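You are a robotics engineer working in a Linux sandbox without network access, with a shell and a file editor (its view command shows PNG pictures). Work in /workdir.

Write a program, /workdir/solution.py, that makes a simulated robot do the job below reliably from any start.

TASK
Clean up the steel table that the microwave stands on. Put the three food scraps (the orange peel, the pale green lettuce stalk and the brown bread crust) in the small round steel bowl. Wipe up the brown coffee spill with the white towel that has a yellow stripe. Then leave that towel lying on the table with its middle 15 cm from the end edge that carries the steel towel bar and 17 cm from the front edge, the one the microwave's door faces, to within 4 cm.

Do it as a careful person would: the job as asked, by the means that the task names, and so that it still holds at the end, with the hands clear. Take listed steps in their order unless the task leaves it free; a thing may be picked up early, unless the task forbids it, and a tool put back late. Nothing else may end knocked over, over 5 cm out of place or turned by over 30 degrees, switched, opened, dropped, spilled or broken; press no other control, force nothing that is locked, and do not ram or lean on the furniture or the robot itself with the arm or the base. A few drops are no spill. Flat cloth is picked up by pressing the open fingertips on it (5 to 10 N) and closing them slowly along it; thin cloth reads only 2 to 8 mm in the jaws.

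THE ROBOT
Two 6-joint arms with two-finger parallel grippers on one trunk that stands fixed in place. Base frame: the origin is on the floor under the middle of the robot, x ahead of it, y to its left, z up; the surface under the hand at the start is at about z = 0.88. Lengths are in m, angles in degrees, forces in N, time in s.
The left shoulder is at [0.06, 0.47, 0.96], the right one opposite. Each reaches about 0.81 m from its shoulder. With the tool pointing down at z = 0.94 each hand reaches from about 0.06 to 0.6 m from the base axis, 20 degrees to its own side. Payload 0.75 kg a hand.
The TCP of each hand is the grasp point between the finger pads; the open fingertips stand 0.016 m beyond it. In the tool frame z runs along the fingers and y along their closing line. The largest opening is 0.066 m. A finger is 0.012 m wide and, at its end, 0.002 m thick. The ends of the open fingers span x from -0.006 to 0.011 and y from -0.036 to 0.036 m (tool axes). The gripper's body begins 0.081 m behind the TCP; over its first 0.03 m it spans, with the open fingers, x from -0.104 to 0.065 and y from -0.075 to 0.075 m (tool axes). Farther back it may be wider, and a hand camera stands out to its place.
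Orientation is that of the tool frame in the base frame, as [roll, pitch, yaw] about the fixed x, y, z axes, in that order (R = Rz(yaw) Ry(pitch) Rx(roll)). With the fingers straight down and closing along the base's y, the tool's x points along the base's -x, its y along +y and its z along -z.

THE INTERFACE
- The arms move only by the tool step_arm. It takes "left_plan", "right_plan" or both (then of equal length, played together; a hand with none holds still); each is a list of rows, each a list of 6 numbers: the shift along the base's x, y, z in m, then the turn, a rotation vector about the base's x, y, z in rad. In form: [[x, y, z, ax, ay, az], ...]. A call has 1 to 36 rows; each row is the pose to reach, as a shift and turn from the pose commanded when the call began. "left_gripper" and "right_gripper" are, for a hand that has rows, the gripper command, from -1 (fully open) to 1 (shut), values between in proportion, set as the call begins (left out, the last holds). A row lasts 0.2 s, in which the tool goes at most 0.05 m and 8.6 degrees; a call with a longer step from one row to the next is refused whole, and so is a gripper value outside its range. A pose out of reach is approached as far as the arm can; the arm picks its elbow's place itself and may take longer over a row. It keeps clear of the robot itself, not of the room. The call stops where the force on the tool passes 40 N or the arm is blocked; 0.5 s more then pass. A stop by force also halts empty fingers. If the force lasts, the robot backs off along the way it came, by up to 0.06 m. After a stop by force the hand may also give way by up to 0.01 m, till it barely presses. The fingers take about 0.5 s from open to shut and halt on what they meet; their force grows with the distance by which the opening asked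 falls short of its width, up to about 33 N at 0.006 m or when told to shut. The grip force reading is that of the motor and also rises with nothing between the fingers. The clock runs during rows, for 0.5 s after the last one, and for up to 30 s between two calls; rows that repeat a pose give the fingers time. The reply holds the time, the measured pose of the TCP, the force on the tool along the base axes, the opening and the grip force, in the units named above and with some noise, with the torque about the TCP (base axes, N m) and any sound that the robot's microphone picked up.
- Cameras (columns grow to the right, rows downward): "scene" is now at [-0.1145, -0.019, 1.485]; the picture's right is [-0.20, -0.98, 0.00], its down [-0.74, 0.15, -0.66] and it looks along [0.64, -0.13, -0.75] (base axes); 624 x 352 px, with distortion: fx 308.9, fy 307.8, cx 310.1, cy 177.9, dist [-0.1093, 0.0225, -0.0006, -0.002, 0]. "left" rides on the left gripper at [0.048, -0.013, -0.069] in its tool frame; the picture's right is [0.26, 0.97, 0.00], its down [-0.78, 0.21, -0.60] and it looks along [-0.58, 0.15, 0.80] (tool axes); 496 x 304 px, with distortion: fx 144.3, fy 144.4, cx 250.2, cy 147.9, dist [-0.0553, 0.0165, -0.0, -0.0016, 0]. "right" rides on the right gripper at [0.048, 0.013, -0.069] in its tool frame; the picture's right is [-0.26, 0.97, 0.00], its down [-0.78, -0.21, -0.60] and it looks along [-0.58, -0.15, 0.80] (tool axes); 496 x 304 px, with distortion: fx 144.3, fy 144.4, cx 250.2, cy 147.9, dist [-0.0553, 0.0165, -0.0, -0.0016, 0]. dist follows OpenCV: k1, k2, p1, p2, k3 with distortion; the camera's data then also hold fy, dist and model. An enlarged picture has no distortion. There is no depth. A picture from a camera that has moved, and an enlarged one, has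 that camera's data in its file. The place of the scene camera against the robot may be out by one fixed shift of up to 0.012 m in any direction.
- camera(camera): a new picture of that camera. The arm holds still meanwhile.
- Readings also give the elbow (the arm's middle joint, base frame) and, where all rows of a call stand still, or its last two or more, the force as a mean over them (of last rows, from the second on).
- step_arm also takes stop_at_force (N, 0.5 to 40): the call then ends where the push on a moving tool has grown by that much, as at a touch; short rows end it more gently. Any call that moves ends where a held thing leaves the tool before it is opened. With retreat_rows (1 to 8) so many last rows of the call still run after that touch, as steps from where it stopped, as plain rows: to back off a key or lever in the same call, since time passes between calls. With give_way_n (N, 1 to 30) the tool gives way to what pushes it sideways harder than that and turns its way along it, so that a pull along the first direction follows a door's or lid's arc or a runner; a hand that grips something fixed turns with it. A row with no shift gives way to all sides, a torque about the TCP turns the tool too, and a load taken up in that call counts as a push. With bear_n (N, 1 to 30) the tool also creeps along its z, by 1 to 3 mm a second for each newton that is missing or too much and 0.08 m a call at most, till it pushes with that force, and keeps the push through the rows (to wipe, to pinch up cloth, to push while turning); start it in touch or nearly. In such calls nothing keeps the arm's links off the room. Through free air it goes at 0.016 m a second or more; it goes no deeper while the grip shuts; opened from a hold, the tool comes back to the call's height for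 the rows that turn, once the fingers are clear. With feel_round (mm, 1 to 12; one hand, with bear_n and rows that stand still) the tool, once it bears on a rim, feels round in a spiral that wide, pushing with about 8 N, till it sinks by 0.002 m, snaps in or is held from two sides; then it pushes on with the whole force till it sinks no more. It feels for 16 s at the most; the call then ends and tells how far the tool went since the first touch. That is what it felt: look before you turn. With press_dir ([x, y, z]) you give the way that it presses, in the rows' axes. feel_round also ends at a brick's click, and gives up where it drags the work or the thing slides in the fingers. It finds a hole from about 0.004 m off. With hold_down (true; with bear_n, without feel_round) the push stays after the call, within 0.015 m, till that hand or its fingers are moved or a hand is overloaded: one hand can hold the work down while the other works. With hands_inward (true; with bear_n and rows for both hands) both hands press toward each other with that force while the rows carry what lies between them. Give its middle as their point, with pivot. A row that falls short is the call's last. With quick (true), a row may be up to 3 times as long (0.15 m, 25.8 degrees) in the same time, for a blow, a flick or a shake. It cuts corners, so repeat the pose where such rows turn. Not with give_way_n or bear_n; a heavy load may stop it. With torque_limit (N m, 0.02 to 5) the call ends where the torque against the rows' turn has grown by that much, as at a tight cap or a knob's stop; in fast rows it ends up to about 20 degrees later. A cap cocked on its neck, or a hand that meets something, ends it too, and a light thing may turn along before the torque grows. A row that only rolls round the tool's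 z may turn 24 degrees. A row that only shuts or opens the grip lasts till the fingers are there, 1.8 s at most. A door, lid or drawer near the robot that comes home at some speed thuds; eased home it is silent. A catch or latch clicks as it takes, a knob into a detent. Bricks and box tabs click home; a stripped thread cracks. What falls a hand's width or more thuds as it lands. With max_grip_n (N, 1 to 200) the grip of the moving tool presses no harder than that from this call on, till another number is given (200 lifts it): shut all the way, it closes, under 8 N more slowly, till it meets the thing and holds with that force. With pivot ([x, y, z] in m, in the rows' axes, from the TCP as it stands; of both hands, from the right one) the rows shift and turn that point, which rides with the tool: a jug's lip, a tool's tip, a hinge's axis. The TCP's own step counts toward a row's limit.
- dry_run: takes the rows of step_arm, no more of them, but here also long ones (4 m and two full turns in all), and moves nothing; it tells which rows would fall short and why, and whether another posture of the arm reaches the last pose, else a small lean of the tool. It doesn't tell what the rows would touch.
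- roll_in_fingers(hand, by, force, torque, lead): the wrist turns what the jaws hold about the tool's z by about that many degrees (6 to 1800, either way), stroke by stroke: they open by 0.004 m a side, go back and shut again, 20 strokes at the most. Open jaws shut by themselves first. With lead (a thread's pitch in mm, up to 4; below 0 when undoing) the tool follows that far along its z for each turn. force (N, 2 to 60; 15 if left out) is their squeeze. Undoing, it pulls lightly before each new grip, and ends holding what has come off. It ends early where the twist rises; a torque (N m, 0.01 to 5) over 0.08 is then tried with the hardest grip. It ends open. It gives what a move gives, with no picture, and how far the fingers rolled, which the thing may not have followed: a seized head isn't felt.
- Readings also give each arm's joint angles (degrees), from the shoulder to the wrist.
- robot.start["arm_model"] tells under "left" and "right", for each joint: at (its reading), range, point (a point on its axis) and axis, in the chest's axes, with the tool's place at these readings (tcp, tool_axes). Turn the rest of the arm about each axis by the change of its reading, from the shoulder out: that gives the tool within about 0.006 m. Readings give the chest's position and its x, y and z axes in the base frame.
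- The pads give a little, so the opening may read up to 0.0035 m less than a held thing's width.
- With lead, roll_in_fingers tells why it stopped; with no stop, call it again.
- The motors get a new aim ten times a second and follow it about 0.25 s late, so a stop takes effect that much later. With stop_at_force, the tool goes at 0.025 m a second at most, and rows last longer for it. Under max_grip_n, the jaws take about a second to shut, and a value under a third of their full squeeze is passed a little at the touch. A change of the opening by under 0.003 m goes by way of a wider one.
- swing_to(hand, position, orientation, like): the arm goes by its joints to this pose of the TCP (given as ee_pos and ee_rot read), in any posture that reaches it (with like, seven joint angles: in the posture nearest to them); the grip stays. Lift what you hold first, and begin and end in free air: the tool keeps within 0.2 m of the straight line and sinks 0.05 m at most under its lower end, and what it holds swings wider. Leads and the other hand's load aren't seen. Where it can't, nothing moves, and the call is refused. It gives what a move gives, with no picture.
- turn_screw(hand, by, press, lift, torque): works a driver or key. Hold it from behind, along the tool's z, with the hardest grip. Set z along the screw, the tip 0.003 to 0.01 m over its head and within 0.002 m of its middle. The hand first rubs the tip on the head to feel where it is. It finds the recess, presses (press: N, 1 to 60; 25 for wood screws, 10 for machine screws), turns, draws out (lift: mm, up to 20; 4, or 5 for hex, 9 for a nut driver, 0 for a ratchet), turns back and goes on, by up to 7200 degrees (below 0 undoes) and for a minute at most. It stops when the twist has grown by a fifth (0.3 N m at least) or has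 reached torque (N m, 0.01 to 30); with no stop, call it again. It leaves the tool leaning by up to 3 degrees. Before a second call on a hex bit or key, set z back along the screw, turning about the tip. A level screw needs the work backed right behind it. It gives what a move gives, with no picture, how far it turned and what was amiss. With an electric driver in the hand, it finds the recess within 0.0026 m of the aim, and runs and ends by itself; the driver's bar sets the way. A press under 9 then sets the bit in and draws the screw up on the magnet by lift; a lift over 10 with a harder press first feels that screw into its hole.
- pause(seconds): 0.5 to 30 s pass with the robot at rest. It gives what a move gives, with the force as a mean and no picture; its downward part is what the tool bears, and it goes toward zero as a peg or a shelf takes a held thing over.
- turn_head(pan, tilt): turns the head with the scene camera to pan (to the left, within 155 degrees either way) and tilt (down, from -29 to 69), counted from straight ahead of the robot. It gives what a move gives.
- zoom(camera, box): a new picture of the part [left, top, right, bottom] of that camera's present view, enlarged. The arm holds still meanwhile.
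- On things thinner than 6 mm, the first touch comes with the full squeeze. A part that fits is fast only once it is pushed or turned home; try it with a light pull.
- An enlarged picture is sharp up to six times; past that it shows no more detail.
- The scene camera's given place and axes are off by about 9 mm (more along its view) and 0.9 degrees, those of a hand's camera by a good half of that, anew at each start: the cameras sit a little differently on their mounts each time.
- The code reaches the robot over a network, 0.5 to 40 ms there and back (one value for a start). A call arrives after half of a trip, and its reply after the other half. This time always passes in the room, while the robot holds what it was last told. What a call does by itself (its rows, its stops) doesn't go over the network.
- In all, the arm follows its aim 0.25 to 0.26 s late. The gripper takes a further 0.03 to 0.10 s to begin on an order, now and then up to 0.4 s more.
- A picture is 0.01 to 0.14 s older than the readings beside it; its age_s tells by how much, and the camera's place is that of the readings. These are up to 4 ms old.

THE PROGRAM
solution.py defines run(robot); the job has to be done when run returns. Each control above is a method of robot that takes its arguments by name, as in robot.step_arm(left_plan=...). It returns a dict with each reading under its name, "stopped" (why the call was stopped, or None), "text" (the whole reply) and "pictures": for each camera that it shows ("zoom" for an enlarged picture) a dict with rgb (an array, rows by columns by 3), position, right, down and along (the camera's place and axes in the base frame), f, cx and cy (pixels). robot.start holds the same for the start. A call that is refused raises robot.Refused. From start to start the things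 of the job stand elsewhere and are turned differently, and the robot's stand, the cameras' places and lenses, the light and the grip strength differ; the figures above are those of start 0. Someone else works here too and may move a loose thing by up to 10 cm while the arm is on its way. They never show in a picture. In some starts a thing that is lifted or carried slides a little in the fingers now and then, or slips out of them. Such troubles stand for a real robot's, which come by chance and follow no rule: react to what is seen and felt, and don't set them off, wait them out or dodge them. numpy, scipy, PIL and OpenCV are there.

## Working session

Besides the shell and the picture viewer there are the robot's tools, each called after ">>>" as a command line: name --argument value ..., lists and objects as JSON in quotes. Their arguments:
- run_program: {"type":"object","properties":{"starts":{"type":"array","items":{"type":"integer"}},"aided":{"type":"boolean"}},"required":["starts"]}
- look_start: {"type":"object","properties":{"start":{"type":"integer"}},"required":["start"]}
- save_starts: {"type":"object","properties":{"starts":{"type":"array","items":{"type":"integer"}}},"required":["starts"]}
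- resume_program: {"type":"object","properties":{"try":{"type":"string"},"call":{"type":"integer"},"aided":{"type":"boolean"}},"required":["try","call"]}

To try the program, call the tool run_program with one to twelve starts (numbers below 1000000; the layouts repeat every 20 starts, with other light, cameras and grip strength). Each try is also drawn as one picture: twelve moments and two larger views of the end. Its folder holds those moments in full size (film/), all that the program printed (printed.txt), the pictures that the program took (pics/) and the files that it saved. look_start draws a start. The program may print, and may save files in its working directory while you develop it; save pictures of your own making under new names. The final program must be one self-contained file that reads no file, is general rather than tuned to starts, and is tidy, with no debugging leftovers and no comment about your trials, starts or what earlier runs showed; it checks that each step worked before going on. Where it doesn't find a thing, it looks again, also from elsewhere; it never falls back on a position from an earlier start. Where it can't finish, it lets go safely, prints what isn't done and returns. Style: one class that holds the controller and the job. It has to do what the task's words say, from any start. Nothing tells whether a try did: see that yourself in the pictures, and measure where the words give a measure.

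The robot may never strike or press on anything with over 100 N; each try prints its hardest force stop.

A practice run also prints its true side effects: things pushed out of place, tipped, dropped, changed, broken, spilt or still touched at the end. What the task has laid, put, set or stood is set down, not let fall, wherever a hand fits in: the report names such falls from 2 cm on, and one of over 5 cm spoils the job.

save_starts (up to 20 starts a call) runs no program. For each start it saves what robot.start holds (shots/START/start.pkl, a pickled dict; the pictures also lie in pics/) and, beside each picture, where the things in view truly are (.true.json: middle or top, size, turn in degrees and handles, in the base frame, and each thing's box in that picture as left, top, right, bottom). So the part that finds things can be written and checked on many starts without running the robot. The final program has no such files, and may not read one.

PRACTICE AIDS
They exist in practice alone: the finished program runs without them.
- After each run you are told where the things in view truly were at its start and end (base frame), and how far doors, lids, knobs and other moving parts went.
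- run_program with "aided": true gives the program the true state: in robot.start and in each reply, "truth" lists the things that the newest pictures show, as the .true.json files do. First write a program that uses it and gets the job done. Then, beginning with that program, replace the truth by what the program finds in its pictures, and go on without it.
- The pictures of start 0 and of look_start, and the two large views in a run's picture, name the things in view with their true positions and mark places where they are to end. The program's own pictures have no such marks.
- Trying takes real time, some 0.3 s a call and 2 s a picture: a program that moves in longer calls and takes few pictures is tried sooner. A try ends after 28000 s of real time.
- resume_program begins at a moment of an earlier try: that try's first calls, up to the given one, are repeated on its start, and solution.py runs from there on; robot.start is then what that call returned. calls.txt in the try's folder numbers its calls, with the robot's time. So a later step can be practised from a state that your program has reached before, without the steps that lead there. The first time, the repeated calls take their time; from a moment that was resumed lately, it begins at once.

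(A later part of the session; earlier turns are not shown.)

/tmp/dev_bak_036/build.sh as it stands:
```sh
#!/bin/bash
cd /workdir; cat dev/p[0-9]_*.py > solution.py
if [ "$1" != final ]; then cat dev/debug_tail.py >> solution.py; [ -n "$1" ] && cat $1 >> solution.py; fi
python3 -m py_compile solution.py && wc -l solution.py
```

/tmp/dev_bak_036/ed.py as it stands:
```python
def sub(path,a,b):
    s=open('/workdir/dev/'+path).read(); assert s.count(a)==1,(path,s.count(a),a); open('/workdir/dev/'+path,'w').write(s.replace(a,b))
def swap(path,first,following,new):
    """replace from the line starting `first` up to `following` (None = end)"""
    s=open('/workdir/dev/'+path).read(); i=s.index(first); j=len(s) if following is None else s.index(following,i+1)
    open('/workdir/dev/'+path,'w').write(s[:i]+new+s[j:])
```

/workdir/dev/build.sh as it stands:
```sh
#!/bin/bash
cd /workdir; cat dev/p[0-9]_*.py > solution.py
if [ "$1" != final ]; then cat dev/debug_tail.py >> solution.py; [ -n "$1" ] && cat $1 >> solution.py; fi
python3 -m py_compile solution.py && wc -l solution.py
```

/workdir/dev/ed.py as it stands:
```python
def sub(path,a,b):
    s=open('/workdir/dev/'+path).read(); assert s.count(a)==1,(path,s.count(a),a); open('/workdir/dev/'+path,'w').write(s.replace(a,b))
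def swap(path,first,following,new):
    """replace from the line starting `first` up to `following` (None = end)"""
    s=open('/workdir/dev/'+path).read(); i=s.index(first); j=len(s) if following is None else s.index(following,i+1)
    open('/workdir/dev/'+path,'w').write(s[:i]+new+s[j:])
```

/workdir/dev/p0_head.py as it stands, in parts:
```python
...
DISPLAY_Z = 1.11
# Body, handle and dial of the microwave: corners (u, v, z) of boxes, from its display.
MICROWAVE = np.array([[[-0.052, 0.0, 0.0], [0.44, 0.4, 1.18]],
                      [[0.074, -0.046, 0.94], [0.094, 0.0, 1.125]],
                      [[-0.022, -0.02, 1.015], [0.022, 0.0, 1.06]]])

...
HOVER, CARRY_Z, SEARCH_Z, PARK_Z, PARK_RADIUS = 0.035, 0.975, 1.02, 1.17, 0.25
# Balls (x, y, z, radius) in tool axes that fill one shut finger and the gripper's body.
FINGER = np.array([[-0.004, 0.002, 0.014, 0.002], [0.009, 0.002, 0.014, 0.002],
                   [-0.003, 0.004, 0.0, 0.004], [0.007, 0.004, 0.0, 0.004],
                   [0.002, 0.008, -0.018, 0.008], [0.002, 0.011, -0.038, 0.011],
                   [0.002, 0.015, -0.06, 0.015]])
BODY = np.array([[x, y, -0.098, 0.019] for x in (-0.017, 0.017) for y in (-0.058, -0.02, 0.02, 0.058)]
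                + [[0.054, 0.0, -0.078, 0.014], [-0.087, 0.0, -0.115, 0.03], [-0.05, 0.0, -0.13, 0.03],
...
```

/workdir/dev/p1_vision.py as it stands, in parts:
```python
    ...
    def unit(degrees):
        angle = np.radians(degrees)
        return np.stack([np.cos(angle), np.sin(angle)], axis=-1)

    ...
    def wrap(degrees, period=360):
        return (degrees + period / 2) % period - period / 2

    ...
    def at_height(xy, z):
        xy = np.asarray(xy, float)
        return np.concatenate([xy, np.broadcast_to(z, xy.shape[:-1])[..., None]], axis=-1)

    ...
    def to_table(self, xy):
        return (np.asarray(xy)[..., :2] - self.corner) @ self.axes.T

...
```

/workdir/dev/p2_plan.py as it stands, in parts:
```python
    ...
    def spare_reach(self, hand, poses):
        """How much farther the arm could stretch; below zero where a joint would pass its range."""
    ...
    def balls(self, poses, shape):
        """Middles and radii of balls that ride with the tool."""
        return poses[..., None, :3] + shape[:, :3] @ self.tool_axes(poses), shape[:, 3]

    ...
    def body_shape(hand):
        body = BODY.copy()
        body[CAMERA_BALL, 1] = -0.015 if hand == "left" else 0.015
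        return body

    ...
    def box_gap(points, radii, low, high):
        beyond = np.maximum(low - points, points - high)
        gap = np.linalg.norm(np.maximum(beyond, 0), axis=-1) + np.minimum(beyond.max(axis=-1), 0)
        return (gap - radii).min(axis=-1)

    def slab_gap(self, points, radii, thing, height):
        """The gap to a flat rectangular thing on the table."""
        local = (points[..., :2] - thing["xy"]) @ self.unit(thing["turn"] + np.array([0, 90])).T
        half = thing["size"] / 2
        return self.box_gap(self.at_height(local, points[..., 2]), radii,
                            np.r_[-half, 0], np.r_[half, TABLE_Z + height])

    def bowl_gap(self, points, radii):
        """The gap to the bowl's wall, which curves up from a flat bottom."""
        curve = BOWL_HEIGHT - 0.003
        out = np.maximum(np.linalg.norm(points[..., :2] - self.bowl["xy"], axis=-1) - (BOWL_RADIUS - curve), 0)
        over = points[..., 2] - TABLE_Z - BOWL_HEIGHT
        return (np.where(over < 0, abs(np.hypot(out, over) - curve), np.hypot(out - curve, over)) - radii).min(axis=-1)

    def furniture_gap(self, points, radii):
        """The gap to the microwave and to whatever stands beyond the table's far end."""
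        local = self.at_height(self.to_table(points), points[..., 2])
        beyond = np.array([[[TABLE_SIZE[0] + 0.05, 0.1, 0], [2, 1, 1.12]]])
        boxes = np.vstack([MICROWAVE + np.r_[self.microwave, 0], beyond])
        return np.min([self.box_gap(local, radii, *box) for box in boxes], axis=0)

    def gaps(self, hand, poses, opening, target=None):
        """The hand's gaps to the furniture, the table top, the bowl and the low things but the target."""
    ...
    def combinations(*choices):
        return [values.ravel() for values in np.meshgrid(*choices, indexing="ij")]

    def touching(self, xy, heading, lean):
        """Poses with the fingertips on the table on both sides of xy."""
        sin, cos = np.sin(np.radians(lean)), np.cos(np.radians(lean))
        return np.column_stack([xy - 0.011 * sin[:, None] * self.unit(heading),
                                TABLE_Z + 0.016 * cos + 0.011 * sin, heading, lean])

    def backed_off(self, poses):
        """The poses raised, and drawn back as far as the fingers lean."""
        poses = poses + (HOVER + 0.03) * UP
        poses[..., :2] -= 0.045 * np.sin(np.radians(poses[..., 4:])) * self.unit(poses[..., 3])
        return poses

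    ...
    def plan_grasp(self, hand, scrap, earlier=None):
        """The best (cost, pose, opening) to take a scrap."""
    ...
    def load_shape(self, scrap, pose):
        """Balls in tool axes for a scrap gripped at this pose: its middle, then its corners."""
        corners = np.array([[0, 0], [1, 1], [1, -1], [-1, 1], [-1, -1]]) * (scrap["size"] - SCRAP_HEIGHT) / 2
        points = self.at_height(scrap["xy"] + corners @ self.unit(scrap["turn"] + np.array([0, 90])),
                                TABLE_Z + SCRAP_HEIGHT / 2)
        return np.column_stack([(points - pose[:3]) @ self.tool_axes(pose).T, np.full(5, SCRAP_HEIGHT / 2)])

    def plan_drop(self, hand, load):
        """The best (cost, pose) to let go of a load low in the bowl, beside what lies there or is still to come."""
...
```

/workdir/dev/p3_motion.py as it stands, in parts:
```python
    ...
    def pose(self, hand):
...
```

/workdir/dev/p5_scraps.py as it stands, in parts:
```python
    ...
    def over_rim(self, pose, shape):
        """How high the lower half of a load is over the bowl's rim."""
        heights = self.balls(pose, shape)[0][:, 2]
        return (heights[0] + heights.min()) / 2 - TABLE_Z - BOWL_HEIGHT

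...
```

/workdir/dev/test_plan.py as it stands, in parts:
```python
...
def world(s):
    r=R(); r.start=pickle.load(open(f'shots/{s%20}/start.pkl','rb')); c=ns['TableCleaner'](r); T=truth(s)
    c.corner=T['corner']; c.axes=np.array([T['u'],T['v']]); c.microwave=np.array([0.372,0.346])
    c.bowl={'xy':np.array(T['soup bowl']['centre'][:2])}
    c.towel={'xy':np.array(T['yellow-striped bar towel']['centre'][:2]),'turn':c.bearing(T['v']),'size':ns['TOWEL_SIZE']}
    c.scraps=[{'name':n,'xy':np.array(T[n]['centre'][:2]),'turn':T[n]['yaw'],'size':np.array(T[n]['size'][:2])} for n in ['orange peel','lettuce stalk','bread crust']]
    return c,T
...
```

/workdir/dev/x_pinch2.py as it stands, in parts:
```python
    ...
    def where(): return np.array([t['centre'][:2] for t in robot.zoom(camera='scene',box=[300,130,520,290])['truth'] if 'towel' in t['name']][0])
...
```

View /tmp/v.png

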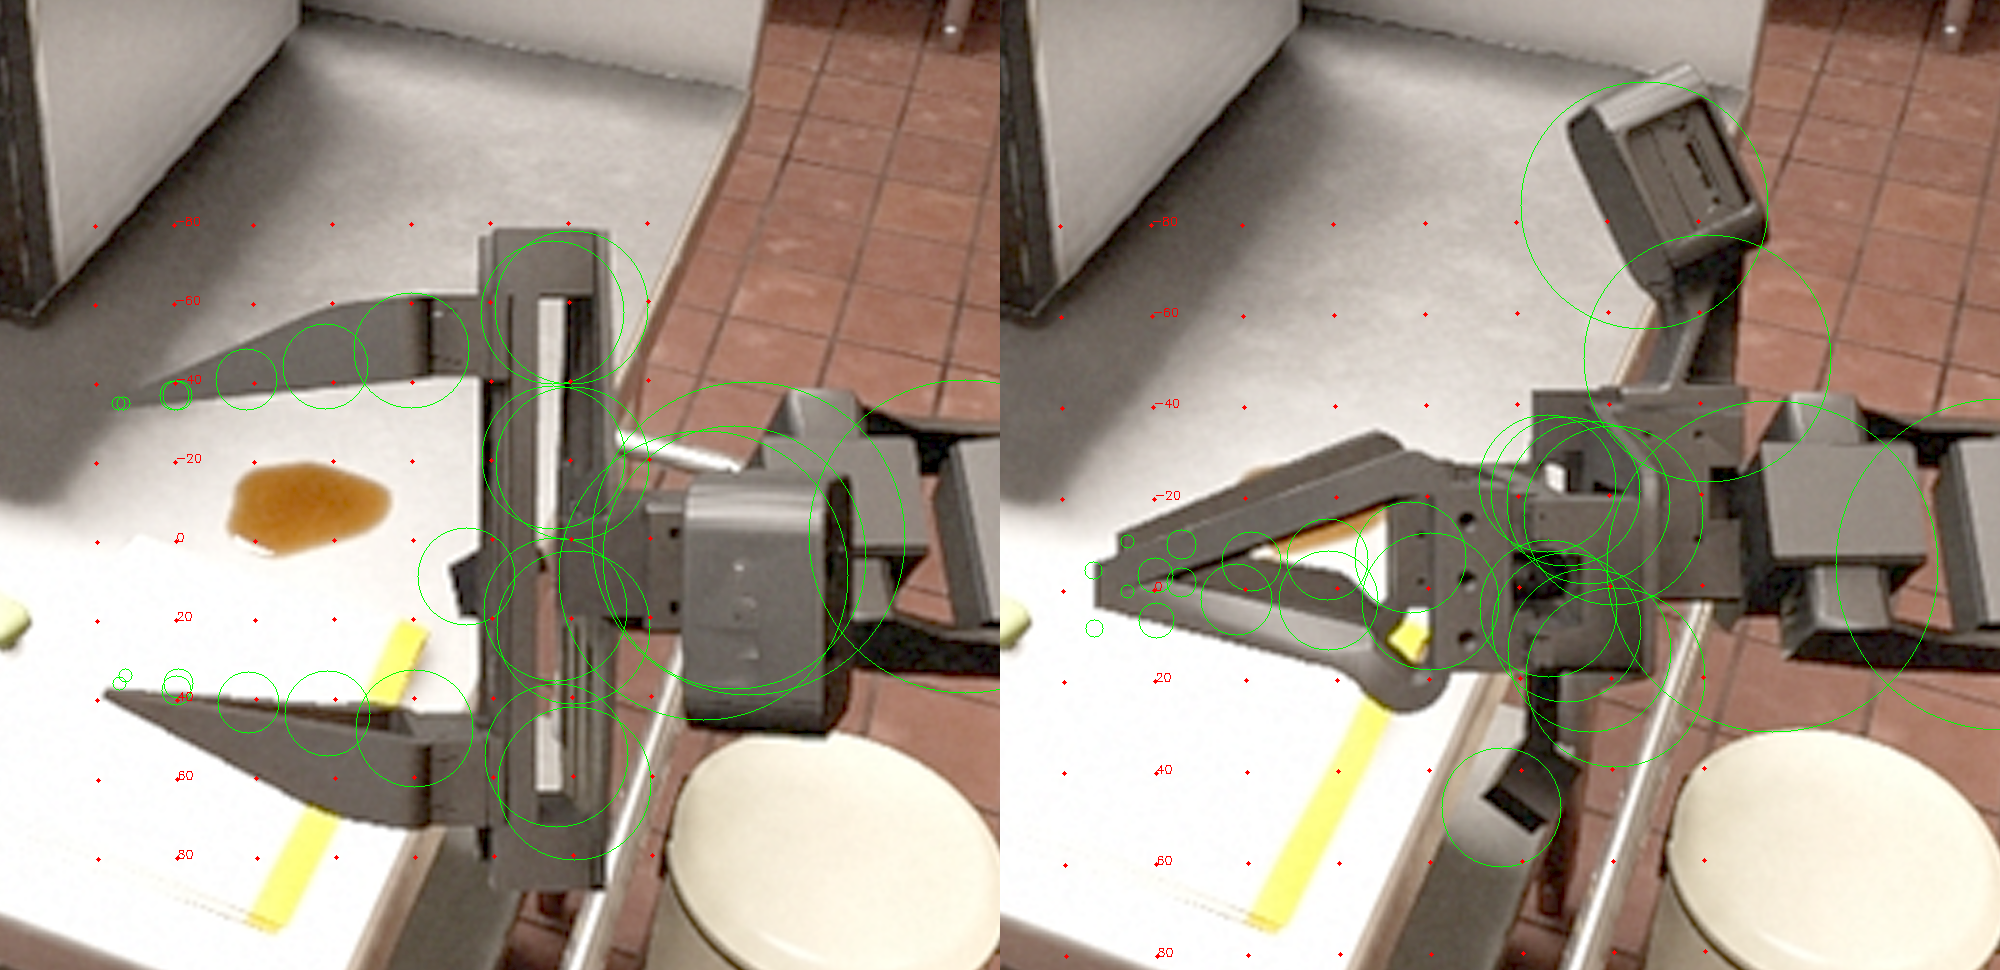

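```bash
cd /workdir; cat dev/mc.py; cat dev/t18.py; grep -n "FINGER\b\|finger_shape" dev/p[0-9]_*.py
```

```text
import sys,time; sys.path.insert(0,'dev')
from test_plan import *
from multiprocessing import Pool
names=['orange peel','lettuce stalk','bread crust']
def layout(s):
    T=truth(s); A=np.array([T['u'],T['v']]); f=lambda n:(np.array(T[n]['centre'][:2])-T['corner'])@A.T
    return f('soup bowl'),[(f(n),T[n]['yaw']-np.degrees(np.arctan2(T['v'][1],T['v'][0])),np.array(T[n]['size'][:2])) for n in names]
def reach(c,xy): return min(np.linalg.norm(xy-c.shoulder[h][:2]) for h in ('left','right'))
def sim(job):
    stand,lay,seed=job; rng=np.random.default_rng(seed)
    c,T=world(stand); b,sc=layout(lay); turn=c.bearing(T['v'])
    c.bowl={'xy':c.to_base(b)}
    c.scraps=[{'name':n,'xy':c.to_base(p),'turn':rng.uniform(0,180),'size':s,'whole':True} for n,(p,t,s) in zip(names,sc)]
    c.spill=np.array([[0.12,0.26],[0.18,0.26],[0.18,0.33],[0.12,0.33]])
    far=max(reach(c,s['xy']) for s in c.scraps),reach(c,c.bowl['xy'])
    if far[0]>0.72 or far[1]>0.74: return job,far,'skip',[]
    log=[]
    try:
        for _ in range(12):
            if not c.scraps: return job,far,'ok',log
            room=c.plan_room()
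            if room is not None:
                c.bowl={'xy':c.bowl['xy']+room[1]}; log.append(('slide',room[0][0])); continue
            scrap,hand,direct=c.choose_scrap()
            cost,pose,w=c.plan_grasp(hand,scrap); load=c.load_shape(scrap,pose)
            c.scraps=[o for o in c.scraps if o is not scrap]
            if direct:
                dc,dp=c.plan_drop(hand,load); log.append((scrap['name'][0],hand[0],round(cost),round(dc)))
                c.in_bowl.append(c.balls(dp,load)[0]-np.r_[c.bowl['xy'],0.003]); c.delivered+=1
            else:
                rc,rp=c.plan_relay(hand,'left' if hand=='right' else 'right'); log.append((scrap['name'][0],hand[0],round(cost),'relay',round(rc)))
                c.scraps.append(dict(scrap,xy=c.balls(rp,load)[0][0,:2],turn=scrap['turn']+rp[3]-pose[3]))
        return job,far,'loop',log
    except Exception as e: return job,far,'FAIL '+str(e),log
if __name__=='__main__':
    stands=[0,1,3,4,5,6,11,15]
    jobs=[(s,l,s*100+l) for l in range(20) for s in stands]
    with Pool(2) as p:
        for r in p.imap_unordered(sim,jobs,1): print(r[0][:2],np.round(r[1],2),r[2],r[3],flush=True)
import sys,re; sys.path.insert(0,'dev')
from test_plan import *
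c,_=world(0); rows=[]
for r in sorted(sum((glob.glob(f'runs/{a}_start*') for a in ['027','028','029','030','033','036']),[])):
    if not os.path.exists(r+'/log.txt'): continue
    L=open(r+'/log.txt').read().split('\n'); z=None; held=None
    for i,l in enumerate(L):
        m=re.match(r"  #\d+ t[\d.]+ [lr] n\d+ d\[.*?\] (\{.*?\})? ?\[([-\d.]+), ([-\d.]+), ([-\d.]+)\]",l)
        if m:
            z=float(m.group(4))
            if m.group(1) and 'max_grip_n\': 15' in m.group(1): zg=z
        if l.startswith('sink [') : a=eval(l[5:l.index('->')]); pose=np.array(a[1]); left=float(l.split('->')[1]); zs=z
        if l.startswith('pick_up ['):
            sc=eval(l[8:l.index('->')])[1]; sc={k:np.array(v) for k,v in sc.items()}; held=(c.load_shape(sc,pose),zg-zs,left,pose[4]); n=0
        if l.startswith('ABOVE'):
            p=np.array(eval(l[l.index('['):l.index(']')+1])); za=z; n+=1
            tl=[x for x in L[i+1:i+3] if 'truth' in x]
            if not tl: tz=None; continue
            T=[t for t in eval(tl[0].split('truth')[1]) if t[0] in('orange','lettuc','bread ') and t[1][2]>0.94]
            tz=(T[0][0],T[0][1][2]) if T else None; pts=c.balls(p,held[0])[0]
        if l.startswith('put_in_bowl [') and tz:
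            fin=None
            for x in L[i:i+8]:
                if 'truth' in x:
                    for t in eval(x.split('truth')[1]):
                        if t[0]==tz[0]: fin=t[1][2]
            rows.append((r[5:],tz[0],n,held[1]*1e3,held[2]*1e3,(tz[1]-pts[0,2])*1e3,(pts[0,2]-pts[:,2].min())*1e3,(pts[0,2]+zs-za-0.88)*1e3,(tz[1]+zs-za-0.88)*1e3,(fin-0.88)*1e3 if fin else np.nan,p[4],held[3]))
A=np.array([r[2:] for r in rows],float); print(len(A))
n,lift,left,err,tilt,mz,tz,fin,ld,lg=A.T
print('err mean/sd',err.mean(),err.std(),'lift',lift.mean(),lift.std())
for name,X in [('lift',[lift]),('lift,left',[lift,left]),('lift,left,ld,lg',[lift,left,ld,lg])]:
    X=np.column_stack(X+[np.ones(len(A))]); k=np.linalg.lstsq(X,err,rcond=None)[0]; print(name,k.round(2),(err-X@k).std().round(2))
ok=np.isfinite(fin); hi=ok&(mz>40)
for name,X in [('mz',[mz]),('mz,lift',[mz,lift]),('mz,lift,tilt',[mz,lift,tilt])]:
    X=np.column_stack(X+[np.ones(len(A))]); k=np.linalg.lstsq(X[hi],fin[hi],rcond=None)[0]; print('fin',name,k.round(2),(fin-X@k)[hi].std().round(2))
print('tries',np.bincount(n.astype(int)),'fall max',np.nanmax(tz-fin))
print('run name n lift left err tilt model true final leanD leanG')
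for r in rows:
    if r[2]>1 or r[7]>45 or r[9]>38: print(r[0],r[1],r[2],*[f'{x:.0f}' for x in r[3:]])
dev/p0_head.py:40:FINGER = np.array([[-0.004, 0.002, 0.014, 0.002], [0.009, 0.002, 0.014, 0.002],
dev/p2_plan.py:58:    def finger_shape(opening):
dev/p2_plan.py:59:        finger = FINGER + [0, opening / 2, 0, 0]
dev/p2_plan.py:98:        points, radii = self.balls(poses, np.vstack([body, self.finger_shape(opening)]))
dev/p2_plan.py:161:            slack = self.slab_gap(*self.balls(poses, self.finger_shape(opening)), scrap, SCRAP_HEIGHT)
```

```bash
cd /workdir; cp -r dev /tmp/dev_bak_037; cat dev/test_plan.py | head -30; nproc; cat > dev/t19.py <<'EOF'
import sys; sys.path.insert(0,'dev')
from test_plan import *
from multiprocessing import Pool
zs=np.array([14,0,-10,-20,-30,-40,-48,-54,-65,-78]); hw=np.interp(-zs,[-16,54,62,81],[6,28,22,20]); th=np.interp(-zs,[-16,0,20,40,50],[3,8.5,16.5,26,29])
FINE=np.array([[1+x*(w-1),y*(t-2)+1,z,1] for z,w,t in zip(zs,hw,th) for x in(-1,0,1) for y in(0,1)])/1000
def fine(o): f=FINE+[0,o/2,0,0]; return np.vstack([f,f*[1,-1,1,1]])
def job(s):
    c,T=world(s); out=[]
    for sc in c.scraps:
        o=min(((c.plan_grasp(h,sc),h) for h in('left','right')),key=lambda x:x[0][0]); (cost,pose,w),h=o
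        if pose is None: out.append(f'{s} {sc.get("name","")[:3]} INF'); continue
        st=np.array([pose+k*np.array([0,0,1,0,0]) for k in(0,0.012,0.024,0.035)]+[c.backed_off(pose)])
        p,r=c.balls(st,np.vstack([fine(w),c.body_shape(h)])); loc=c.at_height(c.to_table(p),p[...,2]); m=np.r_[c.microwave,0]
        bt=c.box_gap(loc,r,m+[-0.036,-0.004,0.919],m+[0.036,0,0.939]).min(); fg=c.furniture_gap(p,r).min(); bg=c.bowl_gap(p,r).min()
        sl=c.slab_gap(*c.balls(pose,fine(w)),sc,0.016)
        load=c.load_shape(sc,pose); d=[]
        for hh in('left','right'):
            dc,dp=c.plan_drop(hh,load)
            if dp is not None and np.isfinite(dc): d.append((dc,hh,dp))
        dc,hh,dp=min(d,key=lambda x:x[0]) if d else (np.inf,'-',None)
        ds=f'drop {hh[0]} {dc:.0f} lean {dp[4]:.0f} overrim {c.over_rim(dp,load)*1e3:.0f} gap {c.bowl_gap(*c.balls(dp,fine(2*abs(load[:,1]).max()+0.026)))*1e3:.0f}' if d else 'drop INF'
        out.append(f'{s:2} {sc.get("name","")[:3]} {h[0]} cost {cost:5.1f} lean {pose[4]:.0f} w {w} slack {sl*1e3:.0f} button {bt*1e3:.0f} furn {fg*1e3:.0f} bowl {bg*1e3:.0f} spare {c.spare_reach(h,pose)*1e3:.0f} | {ds}')
    return out
if __name__=='__main__':
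    with Pool(2) as p:
        for r in p.imap(job,range(20)): print('\n'.join(r))
EOF
time python3 dev/t19.py > /tmp/old_plan.txt; cat /tmp/old_plan.txt
```

```text
import sys,time; sys.path.insert(0,'dev')
from util import *; from truth import truth
ns=cleaner(); UP=ns['UP']
np.set_printoptions(precision=3,suppress=True,linewidth=200)
class R: pass
def world(s):
    r=R(); r.start=pickle.load(open(f'shots/{s%20}/start.pkl','rb')); c=ns['TableCleaner'](r); T=truth(s)
    c.corner=T['corner']; c.axes=np.array([T['u'],T['v']]); c.microwave=np.array([0.372,0.346])
    c.bowl={'xy':np.array(T['soup bowl']['centre'][:2])}
    c.towel={'xy':np.array(T['yellow-striped bar towel']['centre'][:2]),'turn':c.bearing(T['v']),'size':ns['TOWEL_SIZE']}
    c.scraps=[{'name':n,'xy':np.array(T[n]['centre'][:2]),'turn':T[n]['yaw'],'size':np.array(T[n]['size'][:2])} for n in ['orange peel','lettuce stalk','bread crust']]
    return c,T
if __name__=='__main__':
  for s in range(20):
    c,T=world(s); t=time.time(); print('start',s)
    for sc in c.scraps:
        line=f"   {sc['name'][:3]}"
        for h in ('left','right'):
            cost,p,w=c.plan_grasp(h,sc)
            if p is None: line+=f' | {h[0]} --'; continue
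            g=c.gaps(h,np.array([p,p+0.025*UP]),w,sc)
            dc,dp=c.plan_drop(h,c.load_shape(sc,p))
            line+=f" | {h[0]} {cost:.1f} rel{p[3]-c.azimuth(h,p):.0f} sk{c.wrap(p[3]-sc['turn'],90):.0f} L{p[4]:.0f} w{w*1e3:.0f} f{g['furniture'].min()*1e3:.0f} b{g['bowl'].min()*1e3:.0f} l{g['low'].min()*1e3:.0f} drop {dc:.1f}"+(f" L{dp[4]:.0f} z{dp[2]:.3f}" if np.isfinite(dc) else '')
        print(line)
    rc,rp=c.plan_relay('right','left'); print('   relay',round(rc,1),rp,c.to_table(rp),'t',round(time.time()-t,1))
2
 0 ora r cost   0.4 lean 20 w 0.066 slack 16 button 269 furn 255 bowl 195 spare 53 | drop l 10 lean 45 overrim -22 gap 1
 0 let r cost   1.2 lean 36 w 0.066 slack 21 button 96 furn 73 bowl 217 spare 51 | drop l 9 lean 50 overrim -28 gap 0
 0 bre r cost   1.2 lean 36 w 0.066 slack 13 button 124 furn 112 bowl 181 spare 51 | drop l 9 lean 45 overrim -21 gap 2
 1 ora r cost   0.0 lean 0 w 0.066 slack 16 button 189 furn 149 bowl 82 spare 183 | drop l 3 lean 20 overrim -32 gap 6
 1 let r cost   0.2 lean 0 w 0.066 slack 21 button 206 furn 192 bowl 166 spare 256 | drop l 3 lean 20 overrim -33 gap 8
 1 bre r cost   1.1 lean 28 w 0.066 slack 13 button 90 furn 36 bowl 15 spare 115 | drop l 2 lean 20 overrim -29 gap 2
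 2 ora r cost   0.0 lean 0 w 0.066 slack 16 button 162 furn 133 bowl 140 spare 223 | drop l 2 lean 10 overrim -31 gap 8
 2 let r cost   0.5 lean 24 w 0.066 slack 21 button 77 furn 34 bowl 99 spare 142 | drop l 2 lean 0 overrim -32 gap 13
 2 bre r cost   0.3 lean 8 w 0.066 slack 13 button 78 furn 30 bowl 172 spare 142 | drop l 2 lean 10 overrim -32 gap 7
 3 ora r cost   0.9 lean 0 w 0.066 slack 16 button 220 furn 197 bowl 16 spare 73 | drop r 4 lean 35 overrim -33 gap 1
 3 let r cost   0.1 lean 4 w 0.066 slack 21 button 105 furn 69 bowl 60 spare 76 | drop r 5 lean 35 overrim -29 gap -0
 3 bre r cost   3.6 lean 48 w 0.066 slack 12 button 27 furn 28 bowl 42 spare 46 | drop r 3 lean 28 overrim -33 gap 1
 4 ora r cost   0.2 lean 0 w 0.066 slack 16 button 206 furn 186 bowl 240 spare 170 | drop l 2 lean 10 overrim -31 gap 8
 4 let r cost   0.8 lean 32 w 0.066 slack 21 button 183 furn 126 bowl 66 spare 56 | drop l 1 lean 10 overrim -33 gap 10
 4 bre r cost   0.5 lean 20 w 0.066 slack 13 button 77 furn 28 bowl 192 spare 65 | drop l 2 lean 0 overrim -29 gap 11
 5 ora r cost   0.4 lean 20 w 0.066 slack 16 button 278 furn 260 bowl 197 spare 55 | drop l 8 lean 45 overrim -22 gap 1
 5 let r cost   0.3 lean 16 w 0.066 slack 21 button 99 furn 53 bowl 214 spare 52 | drop l 9 lean 45 overrim -23 gap -0
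 5 bre r cost  10.5 lean 52 w 0.066 slack 9 button 44 furn 31 bowl 111 spare 31 | drop l 9 lean 55 overrim -26 gap -1
 6 ora l cost   0.6 lean 16 w 0.066 slack 15 button 243 furn 209 bowl 138 spare 59 | drop l 2 lean 20 overrim -33 gap 8
 6 let r cost   0.1 lean 8 w 0.066 slack 21 button 89 furn 38 bowl 110 spare 61 | drop l 2 lean 20 overrim -33 gap 9
 6 bre r cost   3.7 lean 48 w 0.066 slack 13 button 45 furn 22 bowl 55 spare 81 | drop l 1 lean 28 overrim -33 gap 13
 7 ora r cost   1.2 lean 36 w 0.066 slack 14 button 122 furn 104 bowl 59 spare 52 | drop l 3 lean 28 overrim -29 gap 1
 7 let r cost   0.1 lean 12 w 0.066 slack 21 button 158 furn 125 bowl 128 spare 66 | drop l 4 lean 40 overrim -29 gap 2
 7 bre r cost   0.6 lean 16 w 0.066 slack 13 button 113 furn 67 bowl 148 spare 58 | drop l 4 lean 28 overrim -27 gap -1
 8 ora r cost   0.1 lean 0 w 0.066 slack 16 button 86 furn 56 bowl 86 spare 164 | drop r 2 lean 10 overrim -31 gap 8
 8 let r cost   8.9 lean 36 w 0.043 slack 9 button 275 furn 257 bowl 118 spare 356 | drop l 2 lean 20 overrim -33 gap 3
 8 bre r cost   1.2 lean 36 w 0.066 slack 13 button 46 furn 33 bowl 51 spare 150 | drop r 1 lean 10 overrim -32 gap 11
 9 ora r cost   0.1 lean 0 w 0.066 slack 16 button 177 furn 155 bowl 147 spare 251 | drop l 3 lean 28 overrim -33 gap 8
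 9 let r cost   0.3 lean 0 w 0.066 slack 21 button 129 furn 106 bowl 139 spare 180 | drop l 2 lean 20 overrim -33 gap 8
 9 bre r cost   0.8 lean 20 w 0.066 slack 13 button 39 furn 28 bowl 115 spare 126 | drop l 2 lean 20 overrim -33 gap 7
10 ora r cost   0.4 lean 16 w 0.066 slack 15 button 208 furn 192 bowl 198 spare 61 | drop l 5 lean 45 overrim -34 gap 1
10 let r cost   0.3 lean 16 w 0.058 slack 17 button 282 furn 268 bowl 206 spare 64 | drop l 5 lean 40 overrim -29 gap 2
10 bre r cost   3.5 lean 44 w 0.066 slack 12 button 40 furn 24 bowl 248 spare 74 | drop l 4 lean 45 overrim -33 gap 0
11 ora l cost   0.4 lean 0 w 0.066 slack 16 button 239 furn 221 bowl 32 spare 356 | drop l 2 lean 10 overrim -31 gap 8
11 let l cost   0.5 lean 0 w 0.066 slack 21 button 71 furn 51 bowl 94 spare 158 | drop l 1 lean 10 overrim -32 gap 9
11 bre l cost   7.2 lean 48 w 0.066 slack 11 button 26 furn 13 bowl 10 spare 256 | drop l 2 lean 10 overrim -35 gap 5
12 ora r cost   0.4 lean 0 w 0.066 slack 16 button 212 furn 192 bowl 148 spare 202 | drop l 3 lean 28 overrim -33 gap 8
12 let r cost   0.5 lean 0 w 0.066 slack 21 button 167 furn 147 bowl 128 spare 151 | drop l 3 lean 20 overrim -33 gap 8
12 bre r cost   1.4 lean 40 w 0.066 slack 13 button 42 furn 33 bowl 82 spare 122 | drop l 2 lean 28 overrim -30 gap 13
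13 ora r cost   0.3 lean 0 w 0.066 slack 16 button 223 furn 204 bowl 159 spare 184 | drop l 2 lean 20 overrim -32 gap 8
13 let r cost   0.7 lean 8 w 0.066 slack 20 button 99 furn 57 bowl 77 spare 62 | drop l 2 lean 20 overrim -33 gap 9
13 bre r cost   0.3 lean 12 w 0.066 slack 13 button 141 furn 66 bowl 31 spare 58 | drop l 2 lean 20 overrim -32 gap 7
14 ora r cost   0.1 lean 0 w 0.066 slack 16 button 208 furn 192 bowl 174 spare 184 | drop l 2 lean 10 overrim -31 gap 8
14 let r cost   0.5 lean 0 w 0.066 slack 21 button 126 furn 99 bowl 204 spare 115 | drop l 1 lean 10 overrim -32 gap 9
14 bre r cost   1.7 lean 44 w 0.066 slack 13 button 87 furn 38 bowl 32 spare 54 | drop l 1 lean 0 overrim -33 gap 11
15 ora r cost   0.2 lean 12 w 0.066 slack 16 button 210 furn 193 bowl 60 spare 66 | drop l 8 lean 50 overrim -34 gap 1
15 let r cost   0.7 lean 28 w 0.066 slack 21 button 60 furn 54 bowl 74 spare 55 | drop l 6 lean 45 overrim -29 gap -1
15 bre r cost   1.5 lean 36 w 0.066 slack 13 button 96 furn 52 bowl 260 spare 51 | drop l 6 lean 50 overrim -33 gap 0
16 ora r cost   0.2 lean 0 w 0.066 slack 16 button 75 furn 30 bowl 67 spare 89 | drop l 2 lean 10 overrim -31 gap 8
16 let r cost   0.1 lean 0 w 0.066 slack 21 button 138 furn 118 bowl 152 spare 184 | drop l 1 lean 10 overrim -32 gap 9
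16 bre l cost   0.3 lean 16 w 0.066 slack 13 button 146 furn 32 bowl 26 spare 65 | drop l 2 lean 10 overrim -33 gap 7
17 ora r cost   1.0 lean 32 w 0.066 slack 16 button 237 furn 220 bowl 144 spare 55 | drop l 9 lean 50 overrim -22 gap 2
17 let r cost   0.1 lean 12 w 0.066 slack 21 button 172 furn 148 bowl 172 spare 55 | drop l 11 lean 50 overrim -29 gap -1
17 bre r cost  12.9 lean 52 w 0.066 slack 9 button 12 furn 10 bowl 153 spare 34 | drop l 11 lean 50 overrim -21 gap -1
18 ora r cost   5.6 lean 0 w 0.066 slack 8 button 205 furn 189 bowl 165 spare 197 | drop l 3 lean 0 overrim -30 gap 8
18 let r cost   0.9 lean 0 w 0.066 slack 21 button 126 furn 111 bowl 138 spare 130 | drop l 1 lean 10 overrim -32 gap 9
18 bre l cost  30.9 lean 48 w 0.066 slack 9 button 55 furn 7 bowl -0 spare 115 | drop l 2 lean 10 overrim -34 gap 9
19 ora l cost   0.7 lean 0 w 0.066 slack 16 button 195 furn 126 bowl 60 spare 114 | drop l 2 lean 10 overrim -31 gap 8
19 let l cost   0.2 lean 8 w 0.066 slack 21 button 146 furn 93 bowl 77 spare 66 | drop l 2 lean 20 overrim -33 gap 9
19 bre l cost   0.3 lean 8 w 0.066 slack 13 button 110 furn 36 bowl 30 spare 70 | drop l 2 lean 10 overrim -32 gap 7
real	0m38.749s
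user	1m9.056s
sys	0m3.970s
```

```bash
cd /workdir; python3 - <<'EOF'
import sys
sys.path.insert(0,'dev')
from ed import sub
sub('p0_head.py','''# Balls (x, y, z, radius) in tool axes that fill one shut finger and the gripper's body.
FINGER = np.array([[-0.004, 0.002, 0.014, 0.002], [0.009, 0.002, 0.014, 0.002],
                   [-0.003, 0.004, 0.0, 0.004], [0.007, 0.004, 0.0, 0.004],
                   [0.002, 0.008, -0.018, 0.008], [0.002, 0.011, -0.038, 0.011],
                   [0.002, 0.015, -0.06, 0.015]])
''','''# Balls (x, y, z, radius) in tool axes that fill one shut finger, which widens to its root, and the gripper's body.
FINGER = np.array([[0.002 + side * x, y, z, radius] for side in (-1, 1) for x, y, z, radius in
                   ((0.006, 0.002, 0.014, 0.002), (0.006, 0.004, 0.0, 0.004), (0.008, 0.007, -0.016, 0.007),
                    (0.012, 0.013, -0.034, 0.011), (0.017, 0.018, -0.054, 0.013))])
''')
sub('p0_head.py','''# Body, handle and dial of the microwave: corners (u, v, z) of boxes, from its display.
''','''# The microwave's body, handle, dial and, with room to spare, buttons: corners (u, v, z) of boxes, from its display.
''')
sub('p0_head.py','''                      [[-0.022, -0.02, 1.015], [0.022, 0.0, 1.06]]])''','''                      [[-0.022, -0.02, 1.015], [0.022, 0.0, 1.06]],
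                      [[-0.042, -0.012, 0.912], [0.042, 0.0, 0.946]]])''')
EOF
dev/build.sh;  time python3 dev/t19.py > /tmp/new_plan.txt; awk '($5>2.0 || $0~/drop . ([5-9]|[1-9][0-9]) / || $0~/INF/)' /tmp/new_plan.txt
```

```text
1553 solution.py
 0 ora r cost   0.4 lean 20 w 0.066 slack 16 button 269 furn 255 bowl 195 spare 53 | drop l 15 lean 45 overrim -16 gap 0
 0 let r cost   1.2 lean 36 w 0.066 slack 21 button 96 furn 73 bowl 217 spare 51 | drop l 14 lean 45 overrim -16 gap 0
 0 bre r cost   1.2 lean 36 w 0.066 slack 13 button 124 furn 112 bowl 181 spare 51 | drop l 13 lean 45 overrim -15 gap 2
 3 ora r cost   0.9 lean 4 w 0.066 slack 16 button 230 furn 206 bowl 18 spare 73 | drop r 6 lean 35 overrim -33 gap 4
 3 let r cost   0.1 lean 4 w 0.066 slack 21 button 105 furn 69 bowl 60 spare 76 | drop r 7 lean 40 overrim -29 gap 7
 3 bre r cost   5.9 lean 52 w 0.066 slack 13 button 30 furn 21 bowl 36 spare 41 | drop r 4 lean 35 overrim -32 gap 5
 5 ora r cost   0.4 lean 20 w 0.066 slack 16 button 278 furn 260 bowl 197 spare 55 | drop l 14 lean 45 overrim -16 gap 0
 5 let r cost   0.3 lean 16 w 0.066 slack 21 button 99 furn 53 bowl 214 spare 52 | drop l 17 lean 45 overrim -11 gap 3
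 5 bre r cost  10.5 lean 52 w 0.066 slack 9 button 44 furn 31 bowl 111 spare 31 | drop l 16 lean 45 overrim -11 gap -1
 6 bre r cost   3.7 lean 48 w 0.066 slack 13 button 45 furn 22 bowl 55 spare 81 | drop l 1 lean 28 overrim -33 gap 13
 7 ora r cost   1.2 lean 36 w 0.066 slack 14 button 122 furn 104 bowl 59 spare 52 | drop l 6 lean 35 overrim -34 gap 3
 7 let r cost   0.1 lean 12 w 0.058 slack 17 button 158 furn 125 bowl 130 spare 66 | drop l 6 lean 40 overrim -29 gap 6
 7 bre r cost   0.6 lean 16 w 0.066 slack 13 button 113 furn 67 bowl 148 spare 58 | drop l 7 lean 35 overrim -33 gap 2
 8 let r cost   9.0 lean 36 w 0.043 slack 9 button 275 furn 257 bowl 118 spare 356 | drop r 2 lean 0 overrim -32 gap 16
10 ora r cost   0.4 lean 16 w 0.066 slack 15 button 208 furn 192 bowl 198 spare 61 | drop l 10 lean 45 overrim -22 gap 5
10 let r cost   0.4 lean 16 w 0.05 slack 13 button 282 furn 268 bowl 206 spare 64 | drop l 9 lean 35 overrim -28 gap 3
10 bre r cost   3.5 lean 44 w 0.066 slack 12 button 40 furn 24 bowl 248 spare 74 | drop l 9 lean 40 overrim -28 gap 1
11 bre l cost   9.3 lean 48 w 0.066 slack 10 button 37 furn 22 bowl 7 spare 268 | drop l 2 lean 28 overrim -31 gap 12
15 ora r cost   0.2 lean 12 w 0.066 slack 16 button 210 furn 193 bowl 60 spare 66 | drop l 13 lean 40 overrim -16 gap -1
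15 let r cost   0.7 lean 28 w 0.066 slack 21 button 60 furn 49 bowl 74 spare 55 | drop l 12 lean 40 overrim -16 gap 1
15 bre r cost   1.5 lean 36 w 0.066 slack 13 button 96 furn 52 bowl 260 spare 51 | drop l 11 lean 40 overrim -15 gap 1
17 ora r cost   1.0 lean 32 w 0.066 slack 16 button 237 furn 220 bowl 144 spare 55 | drop l 15 lean 50 overrim -16 gap 1
17 let r cost   0.1 lean 12 w 0.066 slack 21 button 172 furn 148 bowl 172 spare 55 | drop l 19 lean 50 overrim -11 gap 1
17 bre r cost  22.2 lean 52 w 0.066 slack 8 button 15 furn 6 bowl 148 spare 34 | drop l 17 lean 50 overrim -9 gap 1
18 ora r cost   5.6 lean 0 w 0.066 slack 8 button 205 furn 189 bowl 165 spare 197 | drop l 3 lean 0 overrim -30 gap 8
18 bre l cost  34.2 lean 48 w 0.066 slack 9 button 50 furn 3 bowl -0 spare 110 | drop l 2 lean 0 overrim -33 gap 9
real	0m50.494s
user	1m29.786s
sys	0m4.926s
```

```bash
cd /workdir; cat > dev/t20.py <<'EOF'
import sys; sys.path.insert(0,'dev')
from t19 import *
c,T=world(17); sc=c.scraps[2]; h='right'; print(sc)
side,skew,lean,short,aside=c.combinations([0,90,180,270],np.arange(-45,46,5),np.arange(32,65,4),[0,0.005,0.01,0.015,0.02],[-0.009,-0.006,-0.003,0,0.003,0.006,0.009])
heading=sc['turn']+side+skew
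poses=c.touching(sc['xy']-short[:,None]*c.unit(heading)+aside[:,None]*c.unit(heading+90),heading,lean)
sp=c.spare_reach(h,poses); ok=sp>0.025
poses,skew,short,aside,sp=poses[ok],skew[ok],short[ok],aside[ok],sp[ok]
w=0.066
p,r=c.balls(poses,np.vstack([fine(w),c.body_shape(h)])); m=np.r_[c.microwave,0]
bt=np.min([c.box_gap(c.at_height(c.to_table(p),p[...,2]+k),r,m+[-0.036,-0.004,0.919],m+[0.036,0,0.939]) for k in(0,0.012,0.024,0.035)],axis=0)
fg=c.box_gap(c.at_height(c.to_table(p),p[...,2]),r,m+[-0.052,0,0],m+[0.44,0.4,1.18])
sl=c.slab_gap(*c.balls(poses,fine(w)),sc,0.016); tb=c.gaps(h,poses,w,sc)['table']
for S in (0.005,0.01,0.015,0.02):
  for L in (0.005,0.007,0.009):
    k=np.where((short<=S)&(sl>=L)&(tb>0.008),np.minimum(bt,fg+0.008),-1).argmax()
    print(S,L,'head',round(c.wrap(poses[k,3])),'skew',skew[k],'lean',poses[k,4],'short',short[k],'aside',aside[k],'button',round(bt[k]*1e3),'body',round(fg[k]*1e3),'slack',round(sl[k]*1e3),'spare',round(sp[k]*1e3),'table',round(tb[k]*1e3))
EOF
python3 dev/t20.py
```

```text
{'name': 'bread crust', 'xy': array([ 0.721, -0.148]), 'turn': -41.0, 'size': array([0.04, 0.04])}
0.005 0.005 head 14 skew -35 lean 52.0 short 0.005 aside 0.0 button 23 body 26 slack 5 spare 30 table 10
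0.005 0.007 head 24 skew -25 lean 52.0 short 0.005 aside -0.003 button 15 body 14 slack 7 spare 34 table 10
0.005 0.009 head 39 skew -10 lean 52.0 short 0.005 aside 0.0 button 5 body 2 slack 10 spare 29 table 10
0.01 0.005 head 9 skew -40 lean 52.0 short 0.01 aside 0.0 button 28 body 32 slack 5 spare 30 table 10
0.01 0.007 head 14 skew -35 lean 52.0 short 0.01 aside -0.003 button 23 body 27 slack 7 spare 35 table 10
0.01 0.009 head 24 skew -25 lean 52.0 short 0.01 aside -0.003 button 18 body 17 slack 9 spare 39 table 10
0.015 0.005 head 4 skew 45 lean 52.0 short 0.015 aside 0.003 button 36 body 40 slack 8 spare 26 table 10
0.015 0.007 head 4 skew 45 lean 52.0 short 0.015 aside 0.003 button 36 body 40 slack 8 spare 26 table 10
0.015 0.009 head 4 skew 45 lean 52.0 short 0.015 aside 0.0 button 34 body 38 slack 10 spare 27 table 10
0.02 0.005 head 4 skew 45 lean 52.0 short 0.02 aside 0.009 button 44 body 48 slack 7 spare 27 table 10
0.02 0.007 head 4 skew 45 lean 52.0 short 0.02 aside 0.009 button 44 body 48 slack 7 spare 27 table 10
0.02 0.009 head 4 skew 45 lean 52.0 short 0.02 aside 0.006 button 41 body 45 slack 9 spare 29 table 10
```

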